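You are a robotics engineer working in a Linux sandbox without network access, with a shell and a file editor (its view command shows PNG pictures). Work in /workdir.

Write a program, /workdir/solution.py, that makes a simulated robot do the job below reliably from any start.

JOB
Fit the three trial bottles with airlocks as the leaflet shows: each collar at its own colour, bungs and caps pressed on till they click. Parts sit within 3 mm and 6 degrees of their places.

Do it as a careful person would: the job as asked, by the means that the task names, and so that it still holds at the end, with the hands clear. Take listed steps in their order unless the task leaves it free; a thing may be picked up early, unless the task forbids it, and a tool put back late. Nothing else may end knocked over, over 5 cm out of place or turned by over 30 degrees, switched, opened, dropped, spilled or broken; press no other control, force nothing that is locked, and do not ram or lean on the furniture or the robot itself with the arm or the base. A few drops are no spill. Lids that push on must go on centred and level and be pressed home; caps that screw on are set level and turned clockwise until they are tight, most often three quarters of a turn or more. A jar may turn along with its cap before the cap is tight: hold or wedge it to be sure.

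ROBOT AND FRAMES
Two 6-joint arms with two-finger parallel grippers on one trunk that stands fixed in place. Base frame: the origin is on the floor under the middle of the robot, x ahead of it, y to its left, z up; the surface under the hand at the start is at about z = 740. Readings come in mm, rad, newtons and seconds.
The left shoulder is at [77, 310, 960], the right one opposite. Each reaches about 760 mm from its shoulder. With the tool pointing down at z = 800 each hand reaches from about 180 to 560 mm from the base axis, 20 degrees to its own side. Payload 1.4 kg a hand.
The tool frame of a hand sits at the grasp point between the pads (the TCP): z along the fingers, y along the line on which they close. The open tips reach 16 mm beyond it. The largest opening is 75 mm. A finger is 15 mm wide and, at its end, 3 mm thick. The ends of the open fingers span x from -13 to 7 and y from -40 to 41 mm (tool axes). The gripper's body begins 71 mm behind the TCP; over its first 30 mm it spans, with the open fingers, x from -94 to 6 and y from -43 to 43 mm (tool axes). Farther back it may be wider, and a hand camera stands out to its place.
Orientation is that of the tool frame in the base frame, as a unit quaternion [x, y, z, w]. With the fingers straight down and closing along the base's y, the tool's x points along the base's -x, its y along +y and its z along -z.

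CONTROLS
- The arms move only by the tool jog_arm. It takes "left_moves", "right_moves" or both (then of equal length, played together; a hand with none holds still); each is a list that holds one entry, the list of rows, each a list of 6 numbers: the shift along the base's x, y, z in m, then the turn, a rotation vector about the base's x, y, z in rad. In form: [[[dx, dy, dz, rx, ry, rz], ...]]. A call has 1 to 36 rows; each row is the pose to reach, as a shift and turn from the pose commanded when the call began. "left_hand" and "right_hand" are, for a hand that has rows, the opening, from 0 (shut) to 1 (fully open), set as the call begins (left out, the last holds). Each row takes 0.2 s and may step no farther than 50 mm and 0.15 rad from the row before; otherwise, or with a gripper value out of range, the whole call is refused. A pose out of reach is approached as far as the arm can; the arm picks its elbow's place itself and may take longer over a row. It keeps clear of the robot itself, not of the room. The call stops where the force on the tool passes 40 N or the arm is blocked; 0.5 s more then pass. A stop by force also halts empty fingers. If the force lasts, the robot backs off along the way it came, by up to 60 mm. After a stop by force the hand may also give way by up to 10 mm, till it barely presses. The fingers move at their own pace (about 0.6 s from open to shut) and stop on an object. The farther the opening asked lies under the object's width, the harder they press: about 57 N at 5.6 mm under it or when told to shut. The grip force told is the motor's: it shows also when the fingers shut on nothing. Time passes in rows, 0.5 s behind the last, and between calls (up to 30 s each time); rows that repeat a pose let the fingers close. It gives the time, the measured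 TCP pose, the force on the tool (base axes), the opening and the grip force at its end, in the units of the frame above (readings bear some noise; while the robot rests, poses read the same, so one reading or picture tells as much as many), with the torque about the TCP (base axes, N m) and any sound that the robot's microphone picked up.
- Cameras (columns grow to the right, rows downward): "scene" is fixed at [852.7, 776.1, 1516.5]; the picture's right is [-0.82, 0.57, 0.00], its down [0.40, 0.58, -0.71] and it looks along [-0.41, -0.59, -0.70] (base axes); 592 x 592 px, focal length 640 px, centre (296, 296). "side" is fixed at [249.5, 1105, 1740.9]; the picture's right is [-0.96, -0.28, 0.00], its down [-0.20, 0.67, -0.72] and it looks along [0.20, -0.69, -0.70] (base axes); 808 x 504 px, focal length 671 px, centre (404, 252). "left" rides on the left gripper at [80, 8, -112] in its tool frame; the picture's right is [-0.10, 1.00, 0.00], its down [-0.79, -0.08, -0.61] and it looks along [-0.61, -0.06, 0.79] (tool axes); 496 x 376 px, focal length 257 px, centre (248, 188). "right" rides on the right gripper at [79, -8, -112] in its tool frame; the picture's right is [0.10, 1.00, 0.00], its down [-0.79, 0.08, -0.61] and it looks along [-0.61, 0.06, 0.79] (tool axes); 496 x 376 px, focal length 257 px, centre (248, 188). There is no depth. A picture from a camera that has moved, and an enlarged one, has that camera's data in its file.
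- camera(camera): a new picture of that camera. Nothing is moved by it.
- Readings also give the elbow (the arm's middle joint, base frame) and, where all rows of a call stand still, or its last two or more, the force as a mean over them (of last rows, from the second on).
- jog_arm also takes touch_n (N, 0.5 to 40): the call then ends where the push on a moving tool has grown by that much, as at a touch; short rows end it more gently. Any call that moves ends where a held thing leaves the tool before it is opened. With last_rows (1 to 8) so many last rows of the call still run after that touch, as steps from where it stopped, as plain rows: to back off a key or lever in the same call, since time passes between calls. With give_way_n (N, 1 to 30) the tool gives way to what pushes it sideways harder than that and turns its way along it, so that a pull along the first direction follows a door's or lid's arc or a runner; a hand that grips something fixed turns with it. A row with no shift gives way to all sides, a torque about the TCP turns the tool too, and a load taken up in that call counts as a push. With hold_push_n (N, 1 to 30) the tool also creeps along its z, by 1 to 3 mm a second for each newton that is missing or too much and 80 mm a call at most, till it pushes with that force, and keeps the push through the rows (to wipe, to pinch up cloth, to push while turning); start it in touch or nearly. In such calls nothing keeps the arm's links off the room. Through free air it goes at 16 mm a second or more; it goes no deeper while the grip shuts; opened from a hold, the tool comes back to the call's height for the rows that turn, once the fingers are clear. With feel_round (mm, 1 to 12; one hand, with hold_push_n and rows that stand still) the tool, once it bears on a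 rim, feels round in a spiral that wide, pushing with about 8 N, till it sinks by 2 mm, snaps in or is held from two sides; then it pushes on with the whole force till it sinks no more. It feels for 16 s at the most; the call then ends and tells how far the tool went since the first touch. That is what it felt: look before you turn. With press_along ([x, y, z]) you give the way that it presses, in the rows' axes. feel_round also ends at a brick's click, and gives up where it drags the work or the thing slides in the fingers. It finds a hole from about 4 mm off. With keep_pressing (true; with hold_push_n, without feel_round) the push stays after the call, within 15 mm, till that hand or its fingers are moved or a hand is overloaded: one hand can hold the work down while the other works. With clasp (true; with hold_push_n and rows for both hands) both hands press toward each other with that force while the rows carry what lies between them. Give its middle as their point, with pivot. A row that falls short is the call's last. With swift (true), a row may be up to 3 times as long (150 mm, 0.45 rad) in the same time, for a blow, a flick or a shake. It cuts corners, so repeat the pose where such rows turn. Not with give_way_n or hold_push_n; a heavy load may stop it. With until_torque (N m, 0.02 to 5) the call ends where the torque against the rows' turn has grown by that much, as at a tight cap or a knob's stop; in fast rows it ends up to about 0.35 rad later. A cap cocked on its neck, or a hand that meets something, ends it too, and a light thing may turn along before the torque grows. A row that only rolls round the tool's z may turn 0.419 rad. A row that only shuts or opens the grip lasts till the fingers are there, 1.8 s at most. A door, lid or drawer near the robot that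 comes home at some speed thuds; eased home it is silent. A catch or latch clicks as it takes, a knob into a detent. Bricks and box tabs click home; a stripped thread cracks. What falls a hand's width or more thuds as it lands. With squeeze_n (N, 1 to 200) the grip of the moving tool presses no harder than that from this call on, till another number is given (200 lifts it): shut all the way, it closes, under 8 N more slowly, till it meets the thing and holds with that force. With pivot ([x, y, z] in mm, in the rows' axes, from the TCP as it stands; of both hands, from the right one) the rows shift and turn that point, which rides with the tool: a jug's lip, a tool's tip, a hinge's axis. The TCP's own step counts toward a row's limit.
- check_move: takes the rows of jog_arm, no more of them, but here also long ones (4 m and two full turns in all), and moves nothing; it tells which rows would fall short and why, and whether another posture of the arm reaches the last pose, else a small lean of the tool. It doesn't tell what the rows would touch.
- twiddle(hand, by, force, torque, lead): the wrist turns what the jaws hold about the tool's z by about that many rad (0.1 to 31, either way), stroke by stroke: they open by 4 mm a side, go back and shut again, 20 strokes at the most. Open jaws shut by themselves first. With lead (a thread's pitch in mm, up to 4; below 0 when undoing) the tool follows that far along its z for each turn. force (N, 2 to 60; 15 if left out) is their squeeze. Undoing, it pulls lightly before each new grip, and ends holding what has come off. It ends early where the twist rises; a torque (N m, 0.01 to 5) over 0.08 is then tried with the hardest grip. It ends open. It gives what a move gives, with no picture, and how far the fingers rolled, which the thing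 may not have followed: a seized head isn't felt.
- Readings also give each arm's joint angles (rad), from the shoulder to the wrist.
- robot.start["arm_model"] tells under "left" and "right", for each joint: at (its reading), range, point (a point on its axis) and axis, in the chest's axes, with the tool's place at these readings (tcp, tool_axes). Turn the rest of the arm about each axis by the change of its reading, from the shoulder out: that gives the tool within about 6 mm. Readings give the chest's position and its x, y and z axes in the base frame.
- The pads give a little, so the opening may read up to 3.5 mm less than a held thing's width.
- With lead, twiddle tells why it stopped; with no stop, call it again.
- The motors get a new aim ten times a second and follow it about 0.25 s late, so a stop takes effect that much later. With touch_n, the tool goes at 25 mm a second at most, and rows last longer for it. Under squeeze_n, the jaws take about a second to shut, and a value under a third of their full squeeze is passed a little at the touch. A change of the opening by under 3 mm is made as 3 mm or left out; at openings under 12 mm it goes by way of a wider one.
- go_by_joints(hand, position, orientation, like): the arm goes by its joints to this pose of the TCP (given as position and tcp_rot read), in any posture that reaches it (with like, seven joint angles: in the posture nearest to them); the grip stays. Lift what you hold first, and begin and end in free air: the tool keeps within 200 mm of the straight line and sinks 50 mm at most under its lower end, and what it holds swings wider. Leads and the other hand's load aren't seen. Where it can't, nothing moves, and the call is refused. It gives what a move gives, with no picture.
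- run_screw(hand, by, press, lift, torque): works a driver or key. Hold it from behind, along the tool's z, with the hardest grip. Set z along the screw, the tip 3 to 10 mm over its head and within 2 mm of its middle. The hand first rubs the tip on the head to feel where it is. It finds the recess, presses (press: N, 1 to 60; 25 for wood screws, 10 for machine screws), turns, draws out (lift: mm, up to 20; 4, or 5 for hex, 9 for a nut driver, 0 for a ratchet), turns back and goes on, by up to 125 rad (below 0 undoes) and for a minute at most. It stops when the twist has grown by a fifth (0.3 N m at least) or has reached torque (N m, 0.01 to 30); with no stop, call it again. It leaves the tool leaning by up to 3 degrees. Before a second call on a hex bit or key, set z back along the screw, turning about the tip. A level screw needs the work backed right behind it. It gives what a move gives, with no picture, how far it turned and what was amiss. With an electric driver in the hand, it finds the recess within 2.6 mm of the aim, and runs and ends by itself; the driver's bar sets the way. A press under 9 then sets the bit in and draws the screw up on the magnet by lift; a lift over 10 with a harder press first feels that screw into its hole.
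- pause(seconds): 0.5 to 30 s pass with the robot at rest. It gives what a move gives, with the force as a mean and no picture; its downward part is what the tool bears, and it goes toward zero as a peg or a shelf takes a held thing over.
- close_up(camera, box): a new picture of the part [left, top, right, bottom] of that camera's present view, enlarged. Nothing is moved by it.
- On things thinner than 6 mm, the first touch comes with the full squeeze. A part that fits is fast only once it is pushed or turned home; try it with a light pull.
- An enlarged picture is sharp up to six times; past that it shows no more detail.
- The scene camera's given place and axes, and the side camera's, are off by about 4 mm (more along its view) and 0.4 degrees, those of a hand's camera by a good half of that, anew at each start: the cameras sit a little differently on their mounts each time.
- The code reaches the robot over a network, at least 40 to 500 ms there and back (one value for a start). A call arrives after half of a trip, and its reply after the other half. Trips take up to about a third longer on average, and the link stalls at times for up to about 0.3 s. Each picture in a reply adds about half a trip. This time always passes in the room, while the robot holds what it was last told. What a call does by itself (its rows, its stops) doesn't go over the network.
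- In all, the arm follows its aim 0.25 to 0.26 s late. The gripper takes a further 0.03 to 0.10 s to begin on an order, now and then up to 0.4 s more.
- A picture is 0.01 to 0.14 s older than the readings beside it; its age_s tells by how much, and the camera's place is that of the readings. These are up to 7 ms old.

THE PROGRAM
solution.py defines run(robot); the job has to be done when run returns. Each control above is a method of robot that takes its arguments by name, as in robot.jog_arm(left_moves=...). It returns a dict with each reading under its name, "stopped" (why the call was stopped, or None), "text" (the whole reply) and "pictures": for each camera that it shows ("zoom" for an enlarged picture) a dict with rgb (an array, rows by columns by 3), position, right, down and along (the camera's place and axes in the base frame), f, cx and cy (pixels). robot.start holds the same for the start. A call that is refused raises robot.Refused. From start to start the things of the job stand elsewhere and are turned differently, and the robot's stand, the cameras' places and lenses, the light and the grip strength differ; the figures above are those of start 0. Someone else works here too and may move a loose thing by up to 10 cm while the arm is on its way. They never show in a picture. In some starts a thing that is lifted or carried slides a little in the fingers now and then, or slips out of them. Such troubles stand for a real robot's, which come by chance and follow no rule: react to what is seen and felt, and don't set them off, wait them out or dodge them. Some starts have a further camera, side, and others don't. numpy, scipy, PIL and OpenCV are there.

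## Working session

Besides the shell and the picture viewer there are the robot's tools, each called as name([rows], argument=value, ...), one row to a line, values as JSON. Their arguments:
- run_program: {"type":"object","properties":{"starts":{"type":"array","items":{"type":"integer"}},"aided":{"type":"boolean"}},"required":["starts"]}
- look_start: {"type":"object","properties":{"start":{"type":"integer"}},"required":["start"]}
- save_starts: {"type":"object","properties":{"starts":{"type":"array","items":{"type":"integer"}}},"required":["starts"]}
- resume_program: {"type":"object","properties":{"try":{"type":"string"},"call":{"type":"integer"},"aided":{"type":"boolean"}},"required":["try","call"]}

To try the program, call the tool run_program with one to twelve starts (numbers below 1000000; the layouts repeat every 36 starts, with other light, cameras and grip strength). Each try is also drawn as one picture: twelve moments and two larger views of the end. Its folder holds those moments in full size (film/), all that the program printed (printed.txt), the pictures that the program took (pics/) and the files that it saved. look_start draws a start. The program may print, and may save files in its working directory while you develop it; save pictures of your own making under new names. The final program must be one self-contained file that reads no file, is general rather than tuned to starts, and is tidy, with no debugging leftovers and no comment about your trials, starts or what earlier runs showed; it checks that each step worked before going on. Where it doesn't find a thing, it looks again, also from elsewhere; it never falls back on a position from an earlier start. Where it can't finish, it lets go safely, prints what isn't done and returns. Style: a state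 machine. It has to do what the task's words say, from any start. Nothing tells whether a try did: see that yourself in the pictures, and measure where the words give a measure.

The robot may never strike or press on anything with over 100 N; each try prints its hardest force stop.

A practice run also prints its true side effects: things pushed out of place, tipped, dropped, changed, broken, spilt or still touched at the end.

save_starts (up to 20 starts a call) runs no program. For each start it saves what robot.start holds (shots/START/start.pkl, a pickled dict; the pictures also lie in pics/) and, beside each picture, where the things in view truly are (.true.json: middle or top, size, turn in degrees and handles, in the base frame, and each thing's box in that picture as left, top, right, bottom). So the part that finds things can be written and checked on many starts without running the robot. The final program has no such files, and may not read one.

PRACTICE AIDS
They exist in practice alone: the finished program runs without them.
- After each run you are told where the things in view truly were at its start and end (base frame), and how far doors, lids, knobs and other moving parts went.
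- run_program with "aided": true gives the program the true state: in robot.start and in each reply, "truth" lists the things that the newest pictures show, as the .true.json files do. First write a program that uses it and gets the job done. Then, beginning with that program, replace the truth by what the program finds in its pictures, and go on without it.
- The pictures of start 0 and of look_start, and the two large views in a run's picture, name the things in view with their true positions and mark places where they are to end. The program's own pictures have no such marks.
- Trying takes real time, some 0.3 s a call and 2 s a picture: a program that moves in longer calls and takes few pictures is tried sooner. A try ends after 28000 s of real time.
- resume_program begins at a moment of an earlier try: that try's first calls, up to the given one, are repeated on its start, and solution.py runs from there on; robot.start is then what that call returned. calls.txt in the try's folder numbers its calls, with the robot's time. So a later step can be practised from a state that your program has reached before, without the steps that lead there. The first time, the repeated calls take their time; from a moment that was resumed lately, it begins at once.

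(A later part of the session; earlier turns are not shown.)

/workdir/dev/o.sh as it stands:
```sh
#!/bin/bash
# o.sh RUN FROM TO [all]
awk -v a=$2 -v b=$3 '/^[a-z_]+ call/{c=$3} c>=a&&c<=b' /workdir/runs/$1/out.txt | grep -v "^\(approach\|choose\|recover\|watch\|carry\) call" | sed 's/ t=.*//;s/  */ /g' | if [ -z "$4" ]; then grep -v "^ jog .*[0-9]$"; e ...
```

```bash
cd /workdir; cat src/80_job.py
```

```text
# ---------------------------------------------------------------------------------------------
# The job, as a state machine
# ---------------------------------------------------------------------------------------------

MOST_STEPS, MOST_HITCHES, MOST_RESTS, FAIR_COST = 1200, 9, 4, 25
PRESS_FORCES = (8, 14, 20, 26, 32, 39, 46, 54)


class Job:
    """Each state is a method that does one step, checks it, and returns the next state.

    A step that fails raises a Hitch, which leads to `recover`. Hitches and rests are counted
    from the last part that was fitted.
    """

    def __init__(self, robot):
        self.bench = Bench()
        self.rig = Rig(robot, self.bench)
        self.troubles = (Hitch, robot.Refused, ValueError, cv2.error)
        self.router = self.route = self.arm = self.job = self.rest = self.seat = self.lost = None
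        self.calibrated, self.mending, self.failed = False, False, []
        self.hitches = self.rests = self.tries = self.above = 0

    def run(self):
        state = self.calibrate
        for _ in range(MOST_STEPS):
            state = self.step(state)
            if state is None:
                return
        self.finish()

    def step(self, state):
        try:
            return state()
        except self.troubles as trouble:
            print(f"Trying again: {trouble}.")
            if isinstance(trouble, Lost):
                self.lost = trouble.part
            elif self.route is not None and not self.mending:
                self.failed.append(self.route)
            self.hitches, self.mending = self.hitches + 1, True
            return self.recover if self.hitches < MOST_HITCHES + 3 else self.finish

    def calibrate(self):
        rig = self.rig
        for arm in rig.arms:
            rig.park(arm)
        rig.pin_stand()
        rig.calibrate_scene()
        for arm in rig.arms:
            rig.calibrate(arm)
            rig.park(arm)
        offset = shift(np.mean([arm.errors[6:9] for arm in rig.arms], axis=0))
        self.bench.trunk = [thing.at(offset @ thing.pose) for thing in TRUNK]
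        self.calibrated = True
        return self.survey

    def survey(self):
        """Look over the whole table; after the first time, from other places."""
        rig, bench = self.rig, self.bench
        anew = bench.furniture is not UNSURVEYED
        for arm in rig.arms:
            rig.park(arm)
        views = rig.overview() + rig.sweep(rig.arms[0], anew) + rig.sweep(rig.arms[1], anew)
        if anew:
            bench.follow_stand(views)
        else:
            bench.furniture = find_furniture(views, bench.stand)
        hints, bench.loose = bench.loose, []
        bench.take_in(find_parts([kind for kind, _ in bench.unfitted()], views, bench.things(), bench.bounds(), hints))
        return self.choose

    def choose(self):
        """Decide which part is moved next, by which arm, and where to."""
        for arm in self.rig.arms:
            arm.trim = np.zeros(3)
        self.route, self.mending = None, False
        kinds = dict.fromkeys(kind for kind, _ in self.bench.due())
        if not kinds:
            return self.finish
        things = [thing for thing in self.bench.loose if thing.kind in kinds]
        if not things:
            raise Hitch(f"no {' or '.join(kinds)} was found")
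        for thorough in (False, True):
            routers = {kind: Router(self.rig.arms, self.bench, kind, self.failed, thorough) for kind in kinds}
            route = min((routers[thing.kind].route(thing) for thing in things), key=lambda route: route.cost)
            if route.cost < FAIR_COST:
                break
        if not np.isfinite(route.cost):
            raise Hitch(f"no {' or '.join(kinds)} is in reach")
        self.route, self.router = route, routers[route.thing.kind]
        return self.approach

    def approach(self):
        """Bring the hand before the part, and look again till the grip is settled."""
        rig, loose = self.rig, self.bench.loose
        for look in range(5):
            route = self.route
            arm = self.arm = route.arm
            arm.grip(route.width + 2 * FINGER_ROOM)
            rig.bring(arm, route.tool @ shift(-route.back * UP))
            thing = loose[loose.index(route.thing)] = sight_loose(rig, arm, route.thing, 1 + 0.08 * self.hitches)
            better = self.router.route(thing, keep=arm)
            if not np.isfinite(better.cost):
                raise Hitch(f"the {thing.kind} can't be gripped")
            self.route, ready = better, arm.solve(better.tool @ shift(-better.back * UP))[0]
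            same = better.arm is arm and abs(better.width - route.width) < 2
            if same and travel(arm.joints, ready) < 25 + 15 * look:
                return self.pick
        raise Lost(thing, "would not stay in place")

    def pick(self):
        arm, route, thing = self.arm, self.route, self.route.thing
        before = route.tool @ shift((34 - route.back) * UP)
        if not (arm.settle(before, 1.5) and arm.glide(route.tool, 7, touching=True)):
            raise Hitch(f"the hand was stopped before the {thing.kind}")
        if arm.short_of(route.tool) @ route.tool[:3, 2] > 4:
            raise Hitch(f"the fingers did not get round the {thing.kind}")
        arm.grip(0, PARTS[thing.kind].squeeze)
        if not 0.6 * route.width < arm.width < route.width + 3:
            arm.grip(route.width + 2 * FINGER_ROOM)
            self.failed.append(route)
            raise Lost(thing, "is not in the grip")
        arm.held, arm.held_width = pinched(thing.at(inverse(arm.pose()) @ thing.pose)), arm.width
        self.bench.loose.remove(thing)
        self.job, self.rest, self.tries, arm.snaps = route.job, route.rest, 0, 0
        if not arm.glide(shift(LIFT * UP) @ arm.pose()):
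            raise Hitch(f"the {thing.kind} could not be lifted")
        return self.carry

    def carry(self):
        """See how the part sits in the fingers, and take it to above its seat or rest."""
        arm, rig = self.arm, self.rig
        arm.trim = np.zeros(3)
        view = rig.shoot(arm, arm.load().corners, 10) or rig.shoot(arm)
        view.doubt = 0.05
        regard(arm, view)
        part = PARTS[arm.held.kind]
        if self.job is None:
            found, height = reach_rest(arm, self.bench, self.rest), LIFT - 14
        else:
            found, height = reach_seat(arm, self.bench, self.job, held_grip(arm), 3.5), part.depth - part.drop + HOVER
        if not np.isfinite(found.costs[0]):
            raise Hitch(f"the {arm.held.kind} sits badly in the grip")
        rig.bring(arm, shift((height + 14) * UP) @ found.tools[0])
        arm.descend(shift(height * UP) @ found.tools[0])
        if self.job is None:
            self.rest = found.tools[0] @ arm.held.pose
            return self.put_down
        return self.watch if part.fine else self.align

    def watch(self):
        """Bring the free hand's camera to bear on the gap between the part and its base."""
        load = self.arm.load()
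        foot = apply(load.pose, -load.shape.height / 2 * UP)
        self.rig.watch(self.arm, np.vstack([circle_points(foot - down * UP, 19, 12)[0] for down in (0, 16, 45)]))
        return self.align

    def gauge(self):
        """Look how far the held part's foot is beside and above its seat, and how much it leans."""
        self.seat = sight_base(self.rig, self.arm, self.job)
        part, foot = inverse(self.seat) @ self.arm.load().pose, -self.arm.held.shape.height / 2 * UP
        off = apply(part, foot) - foot
        return norm(off[:2]), off[2], angle_between(part[:3, 2], UP)

    def goal(self, height):
        """The tool's pose that holds the part straight over its seat, as last seen."""
        seat, load = self.seat @ shift(height * UP), self.arm.load()
        seated = nudge(load.pose, np.r_[seat[:3, 3] - load.place, np.cross(load.axis, seat[:3, 2])])
        return seated @ inverse(self.arm.held.pose)

    def align(self):
        """Bring the part to just over its seat, by sight."""
        arm, part = self.arm, PARTS[self.arm.held.kind]
        for look in range(9):
            beside, self.above, lean = self.gauge()
            lenience = 1 + 0.12 * look
            if beside < part.aim * lenience and lean < 2.2 * DEG * lenience and 1 < self.above - part.depth < 18:
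                return self.insert
            gain = 0.75 if look and beside < 3 else 1
            arm.descend(nudge(arm.pose(), gain * twist_between(arm.pose(), self.goal(part.depth + 7))))
        raise Hitch(f"the {self.arm.held.kind} could not be aimed at its seat")

    def insert(self):
        """Lower the part into its seat, stage by stage; if it is held up, lift it and aim again."""
        arm, part = self.arm, PARTS[self.arm.held.kind]
        for _ in range(4):
            end = max(part.drop + 1.5 * part.clicks, min(self.above, part.depth + 2) - 11)
            way = self.above - end
            arm.creep(-way * self.seat[:3, 2])
            beside, self.above, lean = self.gauge()
            if beside > 3.5 or lean > 9 * DEG:
                break
            if self.above < part.drop + part.near:
                return self.release
            if self.above - end > 4.5:
                break
        self.tries += 1
        arm.creep((part.depth + 14 - self.above) * UP, 7)
        if self.tries > 3:
            raise Hitch(f"the {arm.held.kind} would not go in")
        arm.descend(self.goal(part.depth + 9))
        return self.align if self.rig.watcher else self.watch

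    def let_go(self):
        """Open the fingers a little, and back off from the part."""
        arm, grip = self.arm, held_grip(self.arm)
        arm.grip(max(grip.widths[0], self.route.width) + 2 * RELEASE_ROOM)
        arm.glide(arm.pose() @ shift(-grip.backs[0] * UP))

    def release(self):
        self.bench.mark_fitted(*self.job)
        self.tries = 0
        self.let_go()
        return self.press if PARTS[self.job[0]].clicks and not self.arm.snaps else self.check

    def seated(self, beside, above, lean):
        """The let-go part as the hand sees it, and its offset from its seat, if that is within these bounds.

        If the other hand's camera agrees that it is not, the part counts as loose again.
        """
        bench, job = self.bench, self.job
        for look in range(2):
            if look:
                self.rig.watch(self.arm, bench.fitted[job].corners)
            seen, seat = sight_seated(self.rig, self.arm, job)
            off, there = inverse(seat) @ seen.thing.pose, merit(seen) > PARTS[job[0]].there
            if there and norm(off[:2, 3]) < beside and abs(off[2, 3]) < above and off[2, 2] > np.cos(lean):
                return seen.thing, off[:3, 3]
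        part = bench.fitted.pop(job).at(bench.seat(*job) @ off)
        if not there:
            raise Lost(part, "is not in its seat")
        bench.loose.append(part)
        raise Hitch(f"the {part.kind} sits askew")

    def press(self):
        """Press a bung or cap home with the finger tips, straight down, till it clicks."""
        bench, part, options = self.bench, self.bench.fitted[self.job], []
        presses = presses_for(part.shape)
        for arm in self.rig.arms:
            found = reach(arm, part.pose, presses, [thing for thing in bench.obstacles() if thing is not part], 0, 20,
                          near=arm.joints if arm is self.arm else None)
            costs = found.costs + presses.costs + (3 - 6 * self.tries) * (arm is not self.arm)
            options.append((costs.min(), arm, inverse(part.pose) @ found.tools[costs.argmin()]))
        cost, arm, touch = min(options, key=lambda option: option[0])
        self.tries += 1
        if not np.isfinite(cost):
            raise Hitch(f"the {part.kind} can't be pressed")
        self.arm = arm
        self.rig.bring(arm, shift(32 * UP) @ part.pose @ touch)
        arm.grip(PRESS_OPENING)
        seen, _ = self.seated(3.5, 7, 8 * DEG)
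        tool = shift(seen.place - part.place) @ part.pose @ touch
        arm.settle(shift(8 * UP) @ tool, 1.5)
        arm.glide(shift(-UP) @ tool, 4, touching=True)
        arm.push_down(fingertip(tool), PRESS_FORCES)
        arm.glide(shift(32 * UP) @ tool, 8)
        if not arm.snaps:
            raise Hitch(f"the {part.kind} did not click")
        return self.check

    def check(self):
        """Go on if the part has clicked home, or else is seen to sit as it should."""
        if not PARTS[self.job[0]].clicks:
            _, off = self.seated(3, 3, 6 * DEG)
            if self.job[0].endswith("collar"):
                self.bench.fitted[self.job].pose = self.bench.seat(*self.job) @ shift(off * [1, 1, 0])
        self.job, self.failed, self.hitches, self.rests = None, [], 0, 0
        return self.choose

    def put_down(self):
        arm, tool = self.arm, self.rest @ inverse(self.arm.held.pose)
        arm.glide(shift(8 * UP) @ tool, 8)
        arm.glide(shift(-2 * UP) @ tool, 3, touching=True)
        self.bench.loose.append(grounded(arm.held.at(self.rest), self.bench.furniture))
        self.let_go()
        self.rests += 1
        if self.rests > MOST_RESTS:
            self.rests = 0
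            raise Hitch("regripping gets no further")
        return self.recover if self.mending else self.choose

    def recover(self):
        """Get clear after a hitch, and look for what may have moved."""
        if self.arm is not None and self.arm.held is not None:
            return self.set_aside
        if self.lost is not None and self.lost not in self.bench.loose:
            self.lost = self.lost.at(shift(-max(hovering(self.lost, self.bench.things()), 0) * UP) @ self.lost.pose)
            self.bench.loose.append(self.lost)
            self.arm.grip(self.route.width + 2 * FINGER_ROOM)
        for arm in self.rig.arms:
            self.rig.withdraw(arm)
            arm.trim = np.zeros(3)
        if self.job in self.bench.fitted and PARTS[self.job[0]].clicks and self.tries < 3:
            return self.press
        if self.job in self.bench.fitted:
            self.bench.unsure.append(self.job)
        self.job = None
        if self.hitches >= MOST_HITCHES:
            return self.finish
        if not self.calibrated:
            return self.calibrate
        if self.lost is not None:
            return self.search
        return self.survey if self.hitches > 1 or self.route is None else self.choose

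    def set_aside(self):
        """Choose a place to put the held part down at."""
        arm, bench, part = self.arm, self.bench, PARTS[self.arm.held.kind]
        self.rig.withdraw(arm)
        sites = list(rest_sites(bench, arm.held, part.rests + part.tilts * (self.hitches > 1)))
        sites += [(self.route.thing.pose, 5.0)] * int(self.route.thing.place[2] < TABLE_TOP + 70)
        costs = [reach_rest(arm, bench, site).costs[0] + cost for site, cost in sites]
        self.job, self.rest = None, sites[np.argmin(costs)][0]
        return self.carry

    def search(self):
        """Look for the lost part round where it was last."""
        rig, bench, thing, self.lost = self.rig, self.bench, self.lost, None
        x, y, _ = thing.place
        area = grid((x - 125, x + 125), (y - 125, y + 125), [TABLE_TOP + 25])
        rig.face(self.arm, area, (300, 360, 420, 500), anew=self.hitches > 1)
        bench.loose = [other for other in bench.loose if other is not thing]
        views = [rig.shoot(self.arm, (area + corner) / 2, 25) for corner in area] + [rig.shoot(self.arm)]
        rig.park(self.arm)
        views = [view for view in views + [rig.shoot(rig.scene, area, 20)] if view is not None]
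        found = find_parts([thing.kind], views, bench.things(), (area[0, :2] - 25, area[-1, :2] + 25), [thing])
        bench.take_in(found)
        sure = found and found[0].score > PARTS[thing.kind].sure
        return self.choose if sure and self.hitches % 3 else self.survey

    def finish(self):
        """Put down what is still held, clear the hands, and tell what is not done."""
        for arm in self.rig.arms:
            try:
                if arm.held is not None:
                    self.rig.lower(arm)
                    self.let_go()
                self.rig.withdraw(arm)
                self.rig.park(arm)
            except self.troubles as trouble:
                print(f"The {arm.name} arm could not be parked: {trouble}.")
        for kind, colour in self.bench.unfitted():
            print(f"Not done: the {kind} at the {colour} label.")
        for kind, colour in self.bench.unsure:
            print(f"Not known to be home: the {kind} at the {colour} label.")


def run(robot):
    Job(robot).run()
```

```bash
cd /workdir; ls runs | tail -8; ls runs/038_start70; cd dev; ./o.sh 038_start70 495 790
```

```text
037_start64
037_start67
038_start63
038_start65
038_start66
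038_start68
038_start69
038_start70
calls.txt
ck
data.pkl
film
film.png
jogs.pkl
out.txt
ov
pics
printed.txt
solution.py
check call 504
 route body [ 617.7 -154.2 771.5] t1 right cost 3.4 slant 35 tilt 37 back 74 trim [0. 0. 0.] -> ('body', 'green')
 fit 509 v2 body m0.39/1247 d [-2.3 -0.5 1.3 -0.8 0.3 -0.4]
 route body [ 617.7 -154.2 771.5] t0 right cost 3.8 slant 35 tilt 35 back 74 trim [ 2.3 0.5 -1.3] -> ('body', 'green')
pick call 509
 regard 516 body d [-0.8 0.4 -1.5 -0.8 -0.8 0.6]
align call 519
 regard 522 body d [ 2.6 -0.1 -0.5 0.2 1.6 -0.2]
 fit 522 v3 body m0.34/1483 bung m0.54/2558 rel [-5.3 -8. 46. ] 0.9deg base [1.5 0.5 0.1] ERR [-0.4 0.2 1.3] tilt 1
 regard 526 body d [-2.6 0.5 2.8 0.3 1.1 -0.2]
 fit 526 v3 body m0.31/1451 bung m0.54/2544 rel [ 0.5 0.3 29.6] 0.3deg base [-1.1 -0.2 0.3] ERR [-0.6 0.5 0.9] tilt 0
insert call 526
 fit 530 v3 body m0.30/1312 bung m0.51/2402 rel [ 0.4 -0.2 11.9] 1.2deg base [ 0.7 0.2 -0.5] ERR [-0.6 0.1 1.2] tilt 0
 fit 534 v3 body m0.33/1200 bung m0.47/2237 rel [0.7 0.4 0.5] 2.0deg base [-0.6 -0.6 0.3] ERR [-0.3 -0.4 0.8] tilt 0
release call 534
check call 536
 fit 539 v3 body m0.37/1616 bung m0.50/2242 rel [ 0.4 -0.3 -0. ] 0.3deg base [-1.5 0.6 1.7] ERR [-0.5 -0.1 0.3] tilt 0
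 route body [605.5 -70.3 781.5] t0 left cost 5.2 slant 44 tilt 45 back 74 trim [0. 0. 0.] -> ('body', 'yellow')
 fit 544 v2 body m0.44/1298 d [ 3.4 0.1 -0.6 -0.7 0.2 -0.1]
 route body [605.5 -70.3 781.5] t0 left cost 6.6 slant 45 tilt 45 back 67 trim [-3.4 -0.1 0.6] -> ('body', 'yellow')
pick call 544
 regard 549 body d [ 2.1 -0.2 -5.7 -0. 1.7 0. ]
align call 552
 fit 555 v3 body m0.43/1395 bung m0.46/2295 rel [ 1. -2.3 44. ] 2.5deg base [-1.2 0.2 -0.4]
 fit 559 v3 body m0.43/1388 bung m0.46/2488 rel [-0.1 -0.1 28.4] 0.6deg base [-0.1 -0.1 -0.7]
insert call 559
 fit 563 v3 body m0.37/1250 bung m0.48/2410 rel [ 0.2 -0.4 12.2] 0.7deg base [-0.7 0.7 0.9]
 fit 567 v3 body m0.43/1182 bung m0.51/2245 rel [ 0.1 -0.5 1.1] 1.6deg base [-0.2 0.1 -0.3]
release call 567
check call 569
 fit 572 v3 body m0.35/1675 bung m0.50/2245 rel [ 0.1 -0.2 0.1] 0.9deg base [0.7 0.1 0.7]
 route body [655.5 -33.1 771.5] t0 left cost 7.0 slant 45 tilt 45 back 58 trim [0. 0. 0.] -> ('body', 'red')
 fit 577 v2 body m0.40/1381 d [-0.4 0.1 0.9 -0.2 0.4 -0.1]
 route body [655.5 -33.1 771.5] t0 left cost 7.9 slant 45 tilt 45 back 58 trim [ 0.4 -0.1 -0.9] -> ('body', 'red')
pick call 577
 regard 582 body d [-0.2 -0.3 -1.4 -0.4 0.7 0.4]
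align call 585
 regard 588 body d [-0.6 -0.3 2.5 0.1 -1.6 -0.1]
 fit 588 v3 body m0.44/1609 bung m0.58/2264 rel [-0.6 -1. 44.3] 0.7deg base [ 0.8 0.2 -1.1] ERR [ 0.2 -0.9 1.6] tilt 1
 fit 592 v3 body m0.45/1606 bung m0.56/2451 rel [ 0.2 -0.2 28.9] 0.8deg base [ 0.1 -0.3 -0.2] ERR [ 0. -1.2 1.2] tilt 1
insert call 592
 fit 596 v3 body m0.42/1468 bung m0.54/2398 rel [-0.2 -0.1 11.9] 0.8deg base [-0.2 0.1 0.5] ERR [-0.3 -1.1 1.2] tilt 1
 regard 600 body d [ 2.4 -0. -3. -0.4 15.6 0.5]
 fit 600 v3 body m0.40/1237 bung m0.53/2249 rel [0.1 0.1 0.3] 1.0deg base [-0.9 0.1 0.9] ERR [-0. -0.9 -0.4] tilt 1
release call 600
check call 602
 fit 605 v3 body m0.41/1594 bung m0.52/2245 rel [ 0.1 0. -0. ] 0.7deg base [0.6 0.5 0.1] ERR [-0. -1. 0.3] tilt 0
 route bell [325.3 43.9 752.7] t1 left cost 3.2 slant 11 tilt 12 back 44 trim [0. 0. 0.] -> ('bell', 'green')
 fit 610 v2 bell m0.73/385 d [-1.9 1.4 0.7 -0.7 0.8 0.7]
 route bell [325.3 43.9 752.8] t0 left cost 3.5 slant 11 tilt 11 back 44 trim [ 1.9 -1.4 -0.6] -> ('bell', 'green')
pick call 610
 regard 616 bell d [0. 0. 0. 0. 0. 0.]
align call 619
 fit 622 v3 bell m0.68/354 body m0.44/3267 rel [-5.1 -0. 52.3] 1.4deg base [ 1.8 0.8 -1.1] ERR [-0.1 0. 0.4] tilt 1
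 fit 626 v3 bell m0.71/362 body m0.44/3247 rel [ 0. 0.4 44. ] 0.4deg base [-0.5 -0.4 -0.6] ERR [ 0. -0.6 0.1] tilt 1
insert call 626
 fit 630 v3 bell m0.55/342 body m0.43/3093 rel [ 0.9 0. 25.7] 0.5deg base [-0.2 0.3 -0.1] ERR [ 0.9 0.1 -0.2] tilt 1
release call 630
check call 632
 fit 635 v3 bell m0.72/572 body m0.48/2936 rel [0.9 0.3 0. ] 0.5deg base [ 0.6 -0.1 1.2] ERR [ 0.9 -0.6 0.1] tilt 0
 route bell [645.8 28.7 752.8] t0 left cost 5.5 slant 36 tilt 36 back 47 trim [0. 0. 0.] -> ('bell', 'yellow')
 fit 640 v2 bell m0.68/371 d [-2. -0.1 0.2 0.2 0. -0. ]
 route bell [645.8 28.7 752.8] t0 left cost 5.6 slant 35 tilt 35 back 47 trim [ 2. 0.1 -0.3] -> ('bell', 'yellow')
pick call 640
 regard 645 bell d [-0.8 0. -1.4 0.2 0.1 -0.2]
align call 648
 fit 651 v3 bell m0.66/400 body m0.43/3100 rel [ 0. -0.8 56. ] 1.2deg base [-0.1 0. -1. ] ERR [-0. 0.2 0.1] tilt 1
 fit 655 v3 bell m0.59/321 body m0.46/3171 rel [ 0. -2.1 41.8] 1.2deg base [-0.9 0.5 0.5] ERR [-0. -0.1 -0.1] tilt 1
 fit 659 v3 bell m0.56/312 body m0.45/3159 rel [-0.6 -0.3 41.2] 0.5deg base [ 0.2 0.7 -0.1] ERR [ 0.3 -0.4 0.3] tilt 1
insert call 659
 fit 663 v3 bell m0.56/310 body m0.45/3116 rel [ 0.2 -0.4 26.5] 1.2deg base [-0.6 0.1 0.1] ERR [ 0.1 0.5 -0.4] tilt 1
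 fit 667 v3 bell m0.55/312 body m0.44/3052 rel [ 0.3 -0.5 20.8] 0.7deg base [-0.2 -0.4 0.1] ERR [ 0.3 0.4 -0.1] tilt 1
release call 667
check call 669
 fit 672 v3 bell m0.18/550 body m0.41/3014 rel [ 0. -2.6 -0. ] 3.6deg base [ 1.2 -1.4 1.4]
 fit 676 v3 bell m0.19/516 body m0.40/3072 rel [-0.4 -2.2 11.4] 1.9deg base [ 1.5 -1.3 0.9]
## Trying again: the bell is not in its seat.
search call 677
 found 6 bell [418 96 796] t87 0.26
survey call 685
 found 31 bell [649 -79 753] t0 0.69; cap [ 393 -131 756] t0 0.60; cap [444 -2 756] t0 0.68; cap [ 320 -117 746] t0 0.69
 route bell [648.6 -78.8 752.8] t0 right cost 8.7 slant 54 tilt 53 back 49 trim [0. 0. 0.] -> ('bell', 'yellow')
 fit 730 v2 bell m0.54/365 d [-1.6 -0.3 2.4 -0.2 -0.5 0. ]
 route bell [648.6 -78.8 752.8] t0 right cost 9.2 slant 54 tilt 54 back 49 trim [ 1.6 0.3 -2.4] -> ('bell', 'yellow')
pick call 730
 regard 737 bell d [-1.4 0.2 -0.1 0.1 0.8 -0.1]
align call 740
 fit 743 v3 bell m0.72/382 body m0.35/2543 rel [-1. -2.5 55.8] 0.7deg base [ 0.9 -1.6 0.4]
 fit 747 v3 bell m0.68/374 body m0.36/2367 rel [ 0.3 0.5 41.3] 0.2deg base [-1. -0.9 0. ]
insert call 747
 fit 751 v3 bell m0.70/376 body m0.36/2198 rel [ 0.8 0.9 25.6] 0.4deg base [-0.1 -1.3 -0.1]
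release call 751
check call 753
 fit 756 v3 bell m0.75/513 body m0.25/2205 rel [ 2.1 4.9 -2.5] 0.5deg base [-1.7 -0.4 -2.8]
 fit 760 v3 bell m0.68/504 body m0.26/1807 rel [ 2.3 6.1 -1.4] 0.7deg base [-1.3 -1. -4.2]
## Trying again: the bell sits askew.
survey call 760
 found 31 cap [ 393 -131 756] t0 0.64; cap [444 -3 756] t0 0.69; cap [ 317 -119 746] t0 0.69; bell [456 207 876] t0 0.69; bell [336 320 750] t89 0.65
```

```bash
cd /workdir; sed -n '650,680p' runs/038_start70/calls.txt | cut -c1-260; ls runs/038_start70/ov | tr '\n' ' ' | cut -c1-1500; cd dev; cat m.py; python3 m.py 038_start70 663 667 672 676
```

```text
650 1179.3 s close_up
651 1179.5 s close_up
652 1183.7 s jog_arm
653 1183.9 s close_up
654 1184.1 s close_up
655 1184.3 s close_up
656 1188.8 s jog_arm
657 1189.0 s close_up
658 1189.2 s close_up
659 1189.4 s close_up
660 1192.8 s jog_arm
661 1193.0 s close_up
662 1193.2 s close_up
663 1193.4 s close_up
664 1196.7 s jog_arm
665 1196.8 s close_up
666 1197.0 s close_up
667 1197.2 s close_up
668 1200.5 s jog_arm
669 1203.2 s jog_arm
670 1203.3 s close_up
671 1203.6 s close_up
672 1203.8 s close_up
673 1207.9 s jog_arm
674 1208.2 s close_up
675 1208.4 s close_up
676 1208.6 s close_up
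677 1212.9 s jog_arm
678 1214.8 s jog_arm
679 1214.9 s close_up
680 1215.1 s close_up
0081_approach_bottle.jpg 0081_approach_bottle.pkl 0081_approach_bottle.tru 0093_approach_bottle.jpg 0093_approach_bottle.pkl 0093_approach_bottle.tru 0099_regard.jpg 0103_align_bottle.jpg 0103_align_bottle.pkl 0103_align_bottle.tru 0106_align_bottle.jpg 0106_align_bottle.pkl 0106_align_bottle.tru 0109_insert_bottle.jpg 0109_insert_bottle.pkl 0109_insert_bottle.tru 0114_align_bottle.jpg 0114_align_bottle.pkl 0114_align_bottle.tru 0117_align_bottle.jpg 0117_align_bottle.pkl 0117_align_bottle.tru 0120_align_bottle.jpg 0120_align_bottle.pkl 0120_align_bottle.tru 0123_align_bottle.jpg 0123_align_bottle.pkl 0123_align_bottle.tru 0127_align_bottle.jpg 0127_align_bottle.pkl 0127_align_bottle.tru 0131_align_bottle.jpg 0131_align_bottle.pkl 0131_align_bottle.tru 0135_align_bottle.jpg 0135_align_bottle.pkl 0135_align_bottle.tru 0139_align_bottle.jpg 0139_align_bottle.pkl 0139_align_bottle.tru 0143_align_bottle.jpg 0143_align_bottle.pkl 0143_align_bottle.tru 0146_regard.jpg 0196_approach_bottle.jpg 0196_approach_bottle.pkl 0196_approach_bottle.tru 0201_regard.jpg 0205_align_bottle.jpg 0205_align_bottle.pkl 0205_align_bottle.tru 0208_align_bottle.jpg 0208_align_bottle.pkl 0208_align_bottle.tru 0211_insert_bottle.jpg 0211_insert_bottle.pkl 0211_insert_bottle.tru 0214_insert_bottle.jpg 0214_insert_bottle.pkl 0214_insert_bottle.tru 0218_check_bottle.jpg 0218_check_bottle.pkl 0218_check_bottle.tru 0222_check_bottle.jpg 0222_check_bottle.pkl 0222_check_bottle.tru 0227_approach_bottle.jpg 0227_
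import sys,glob,cv2,numpy as np
d=sorted(glob.glob('/workdir/runs/%s*'%sys.argv[1]))[0];ims=[]
for n in sys.argv[2:]:
    f=[x for x in sorted(glob.glob(d+'/ov/*.jpg')) if int(x.split('/')[-1][:4])>=int(n)][0];im=cv2.imread(f);cv2.putText(im,f.split('/')[-1][:-4],(4,16),0,.5,(0,0,255),1);ims.append(im)
w=max(i.shape[1] for i in ims);ims=[np.pad(i,((0,0),(0,w-i.shape[1]),(0,0))) for i in ims]
if len(ims)>3 and w<1000:
    ims+=[ims[0]*0]*(len(ims)%2);ims=[np.hstack(ims[i:i+2]) for i in range(0,len(ims),2)]
cv2.imwrite('/workdir/tmp/m.jpg',np.vstack(ims))
```

View /workdir/tmp/m.jpg

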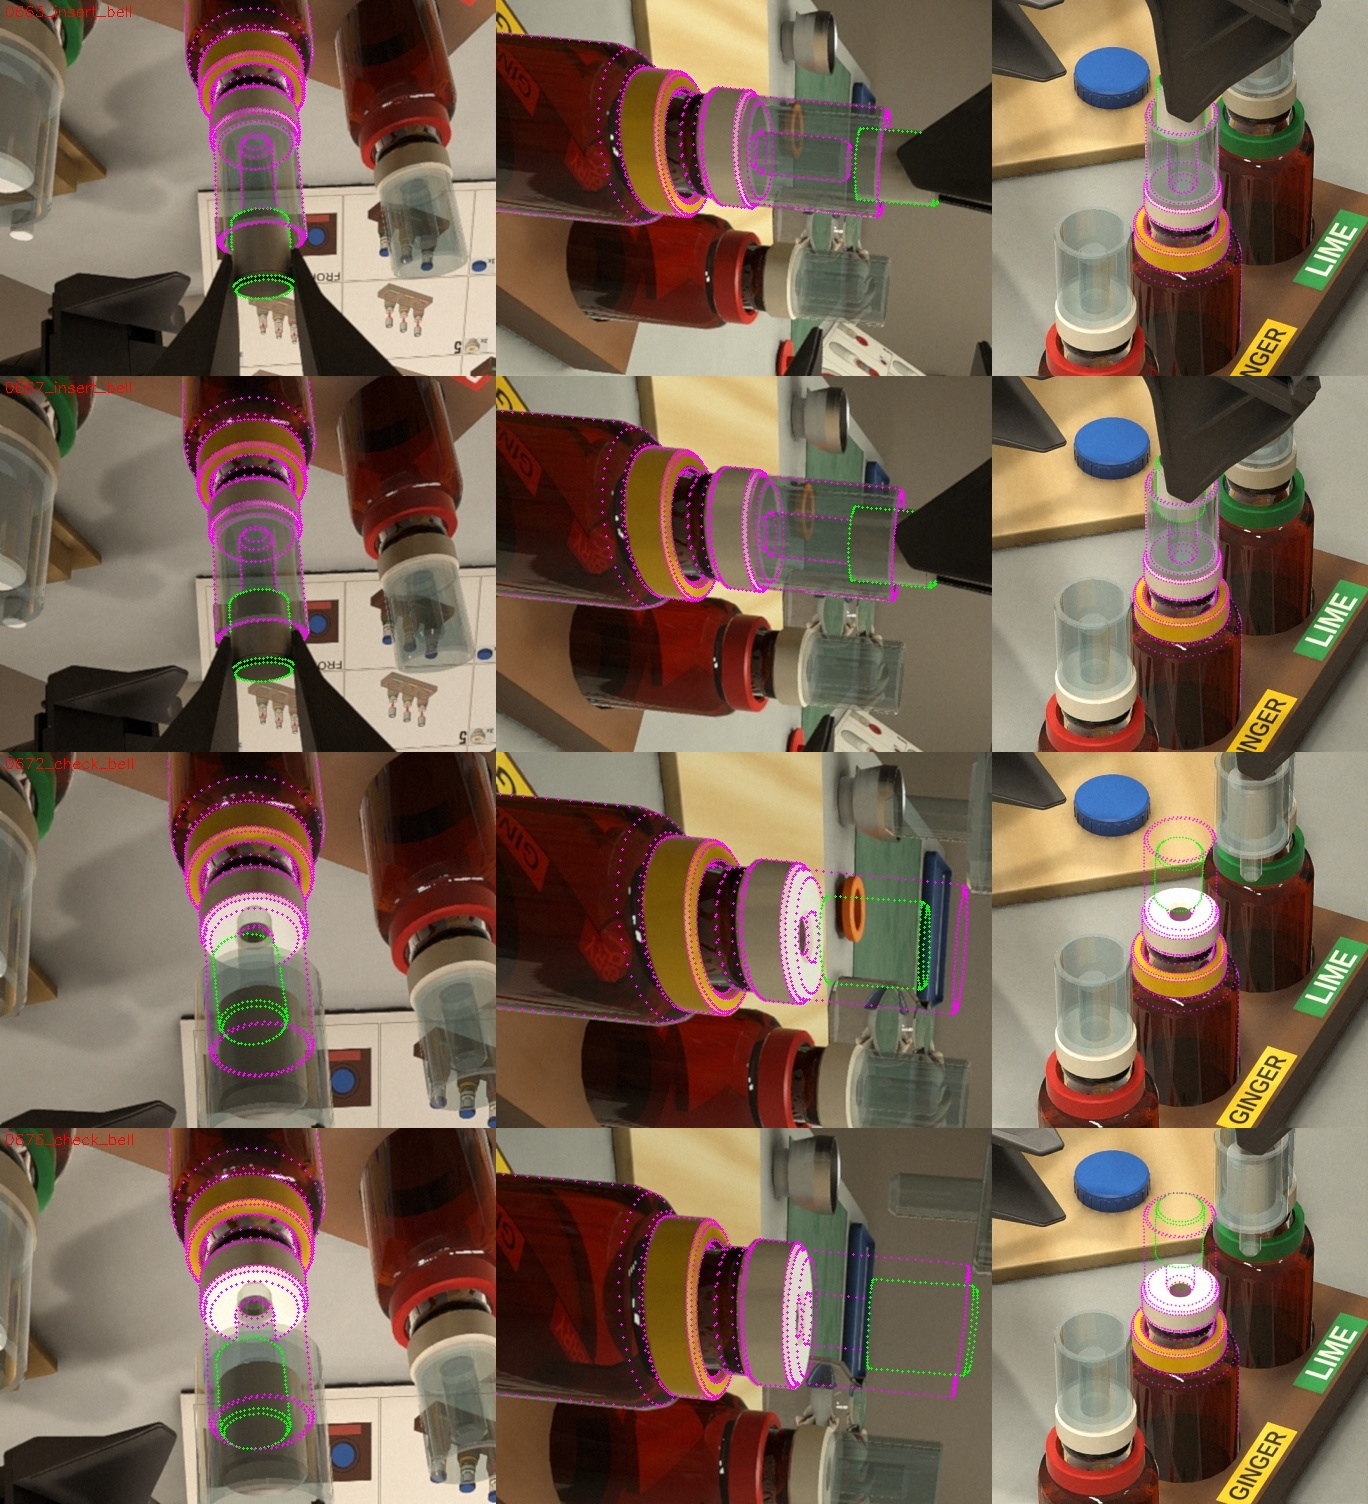

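```bash
cd /workdir; cat src/20_shapes.py
```

```text
# ---------------------------------------------------------------------------------------------
# The shapes of the parts, the furniture and the robot
# ---------------------------------------------------------------------------------------------

TABLE_TOP = 740.0
WELLS = {"red": np.array([-84.0, 4, 15]), "yellow": np.array([0.0, 4, 15]),
         "green": np.array([84.0, 4, 15])}
LABELS = {colour: well - [0, 37.8, 0] for colour, well in WELLS.items()}


def stand_markings(step):
    return ([circle_points(well, 26.95, step) for well in WELLS.values()]
            + [rectangle_points(label, 28.15, 7.65, step) for label in LABELS.values()])


STAND = box((-128, 128), (-44, 44), (-15, 15), stand_markings)

BOTTLE = Lathe([(0, 0), (24, 0), (25.9, 2.3), (25.9, 71), (24.8, 76), (21.1, 79.1), (14.1, 80.2),
                (14.05, 94.4), (14.8, 95.1), (14.9, 98.9), (14.1, 100), (11.65, 100),
                (11.1, 98.9), (11, 80), (0, 80)])
COLLAR = Lathe([(15.6, 0), (21, 0), (21, 10.1), (20.2, 11), (16.75, 11), (15.55, 9.75)])
BUNG = Lathe([(4.75, 0), (9.1, 0), (10.65, 2.5), (10.7, 14), (16.2, 14), (17, 14.8), (17, 24),
              (16, 25), (6.3, 25), (4.8, 23.4)])
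BODY = Lathe([(0, 0), (3.2, 0), (4.5, 1.6), (4.5, 21.2), (15.35, 21.2), (15.6, 22.2), (15.6, 62), (15.1, 63), (14, 63),
              (14, 23.5), (6.1, 23.5), (6.1, 50), (4.7, 51.9), (0, 51.9)], translucent=True, crease=40 * DEG)
STEM = Lathe([(0, 0), (3.2, 0), (4.5, 1.6), (4.5, 18), (0, 18)])
BELL = Lathe([(7.5, 0), (10.35, 0), (10.4, 24.3), (9.5, 25.5), (0, 25.5), (0, 23.5), (7.5, 23.5)])
CAP = Lathe([(16.5, 0), (19, 0), (18.95, 9.85), (18, 11), (0, 11), (0, 9), (16.5, 9)])


@dataclass
class Part:
    """A kind of part: how it looks and lies, where it is gripped, and how it is fitted."""
    shape: Lathe
    colour: str
    area: float          # of its colour in a picture, in square mm
    tilts: tuple         # at which it may be found, in degrees
    sure: float          # the edge match from which on it counts as found
    there: float         # the same for a close look at where it should be
    bands: tuple         # to grip: (radius, from height, to height, heights of the grip, depths)
    base: str            # the part that it is fitted to
    rise: float          # of its middle over that part's
    depth: float         # from first entering to its seat
    rests: tuple = (0,)  # tilts at which it can be put down
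    aim: float = 1.2     # how exactly it has to be held over its seat
    drop: float = 0.0    # the way that it falls into its seat
    near: float = 4.5    # how near to that it has to be to be let go
    clicks: bool = False
    fine: bool = True    # whether fitting it takes the other hand's camera too
    squeeze: float = 10  # in N, for carrying it


FLAT = ((4, 7), (7, 10, 12, 13.5, 15))
PARTS = {
    "bottle": Part(BOTTLE, "amber", 2500, (0, 72, 92), 0.4, 0.27,
                   ((25.9, 3, 71, (20, 38, 50, 62), (0,)), (14.9, 94, 100, (95,), (4, 9))),
                   "stand", 30, 20, rests=(0, 90), fine=False, squeeze=30),
    **{f"{colour} collar": Part(COLLAR, colour, 600, (0, 25), 0.45, 0.45, ((21, 0, 10.5, *FLAT),),
                                "bottle", 35.5, 20, fine=False) for colour in WELLS},
    "bung": Part(BUNG, "white", 300, (0, 62, 90, 180), 0.47, 0.42, ((17, 14.5, 24.5, (19.5,), (3, 7, 10, 13)),),
                 "bottle", 50, 12.5, rests=(0, 62, 90), near=6, clicks=True),
    "body": Part(BODY, "clear", 1100, (0, 65, 90, 180), 0.28, 0.24,
                 ((15.9, 21, 63, (26, 40, 53), (3, 10)), (4.5, 2, 20, (7,), (9, 13))),
                 "bung", 22.3, 21.7, rests=(90,), near=7),
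    "bell": Part(BELL, "white", 300, (0, 90, 180), 0.47, 0.42, ((10.4, 0, 24.5, (8, 14, 20, 22.5), (7, 11, 13.5)),),
                 "body", 10.1, 34.2, rests=(0, 90), drop=22, near=4),
    "cap": Part(CAP, "blue", 1000, (0, 25, 180), 0.45, 0.45, ((19, 0, 10.5, *FLAT),),
                "body", 28.9, 8.1, rests=(0, 90), aim=0.8, clicks=True)}
LEAFLET_STEPS = [[(f"{colour} collar" if name == "collar" else name, colour) for colour in WELLS]
                 for name in ("bottle", "collar", "bung", "body", "bell", "cap")]

LEFT_BOARD, RIGHT_BOARD = box((-125, 125), (-120, 120), (-5, 5)), box((-125, 125), (-110, 110), (-5, 5))
RACK = box((-25, 25), (-100, 100), (-15, 15))
RACK_ON_BOARD = shift([75, 0, 20])

LEAFLET_FACE = shift(2 * UP) @ turn(EY, -60 * DEG)


def leaflet_markings(step):
    lines = ([[(x, -203, 0), (x, 203, 0)] for x in (96, 184, 271)]
             + [[(8, y, 0), (271, y, 0)] for y in (-68, 68)])
    panel = rectangle_points(np.array([46, -137, 0]), 21, 62, step)
    return [line_points(*apply(LEAFLET_FACE, line), step) for line in lines] + [
        (apply(LEAFLET_FACE, panel[0]), panel[1] @ LEAFLET_FACE[:3, :3].T)]


LEAFLET = Block([corner for y in (-210, 210) for corner in (
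    *apply(LEAFLET_FACE, [(0, y, 0), (297, y, 0)]), (0, y, 0), (150, y, 0))], leaflet_markings)

# The other kit's things, with their middles as seen from the foot of its orange ring.
OTHER_KIT = [(Lathe([(0, 0), (21, 0), (21, 14), (28, 26), (28, 50), (0, 50)]), (-86, 0, 25)),
             (Lathe([(18, 0), (29, 0), (29, 14), (18, 14)]), (0, 0, 7)),
             (Lathe([(0, 0), (42, 0), (42, 70), (28, 88), (28, 100), (0, 100)], True), (100, -10, 50)),
             (Lathe([(0, 0), (21, 0), (21, 32), (0, 32)]), (190, 5, 16)),
             (Lathe([(0, 0), (30, 0), (30, 6), (9, 6), (9, 20), (0, 20)]), (279, -5, 10)),
             (box((-210, 210), (-200, 200), (0, 1)), (80, 245, 0)), (LEAFLET, (325, 255, 0))]

# A finger's outline in the tool's frame, as (x, z, thickness): its tip, then its root.
FINGER = ([(-7, 16, 2.7), (6.5, 16, 2.7), (-22, -2, 6), (-30, -12, 7.5), (6.5, -12, 7.5)],
          [(-30, -12, 7.5), (6.5, -12, 7.5), (-62, -38, 19), (-95, -55, 26), (6.5, -55, 26)])
FINGER_BLOCKS = {side: [Block([(x, side * y, z) for x, z, thick in piece for y in (0, thick)])
                        for piece in FINGER] for side in (-1, 1)}
OPEN_FINGERS = Wire([[(x, side * y, z) for x, y, z in chain] for side in (-1, 1) for chain in (
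    [(6.4, 40.1, 12.05), (6.4, 44.35, -11.95), (6.4, 59.4, -47.95)],
    [(-9.3, 37.5, 10.05), (-20.5, 37.5, -3.95), (-31.6, 37.5, -21.95)],
    [(6.4, 38.2, 13.65), (6.4, 39.3, 13.65)])])
FINGER_BALLS = np.array([(x, radius, z, radius) for z, radius, xs in (
    (14.5, 1.5, (-6, -0.5, 4.7)), (10, 2, (-10, -3, 4.5)), (4, 2.6, (-14, -5, 4)),
    (-4, 3.4, (-20, -8.5, 3)), (-14, 4.8, (-28, -13, 1.5)), (-26, 7.2, (-38, -19, -0.5)),
    (-40, 10.5, (-52, -28, -4)), (-54, 13, (-84, -58, -32, -6))) for x in xs])
HAND_BALLS = np.array([(x, y, -73, 18) for x in (-82, -57, -32, -7) for y in (-29, 0, 29)]
                      + [(-44, 0, z, 33) for z in (-105, -135, -165)]
                      + [(x, 0, -122, 12) for x in (5, 28, 51)], float)
CAMERA_BALL = np.array([86, 8, -122, 21.0])
WRIST_BALLS = np.array([(-45, 0, 0, 36), (-78, 0, 0, 36), (-40, 0, -45, 36), (0, 0, -74, 46)], float)
FOREARM_BALLS = np.array([(-60 * min(z / 60, 1), 0, z, 45) for z in (0, 50, 100, 150, 200)], float)
UPPER_ARM_BALLS = np.array([(0, 0, z, 50) for z in (0, 66, 132, 198)], float)
OPEN = 75.0


def region(kind, xs, ys, zs):
    """An upright box given by its bounds in the base frame."""
    middle = np.mean([xs, ys, zs], axis=1)
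    return Thing(kind, box(*(np.array([xs, ys, zs]) - middle[:, None])), shift(middle))


TRUNK = [region("trunk", (-80, 176), (-430, 430), (818, 870)),
         region("trunk", (-85, -5), (-40, 40), (870, 1700)),
         region("trunk", (-10, 135), (230, 370), (870, 940)),
         region("trunk", (-10, 135), (-370, -230), (870, 940))]
TABLE = region("table", (100, 1100), (-700, 1400), (700, TABLE_TOP))
UNSURVEYED = [region("unknown", (150, 1100), (-700, 1400), (700, 865)),
              region("unknown", (620, 1100), (-200, 1400), (700, 1150))]
```

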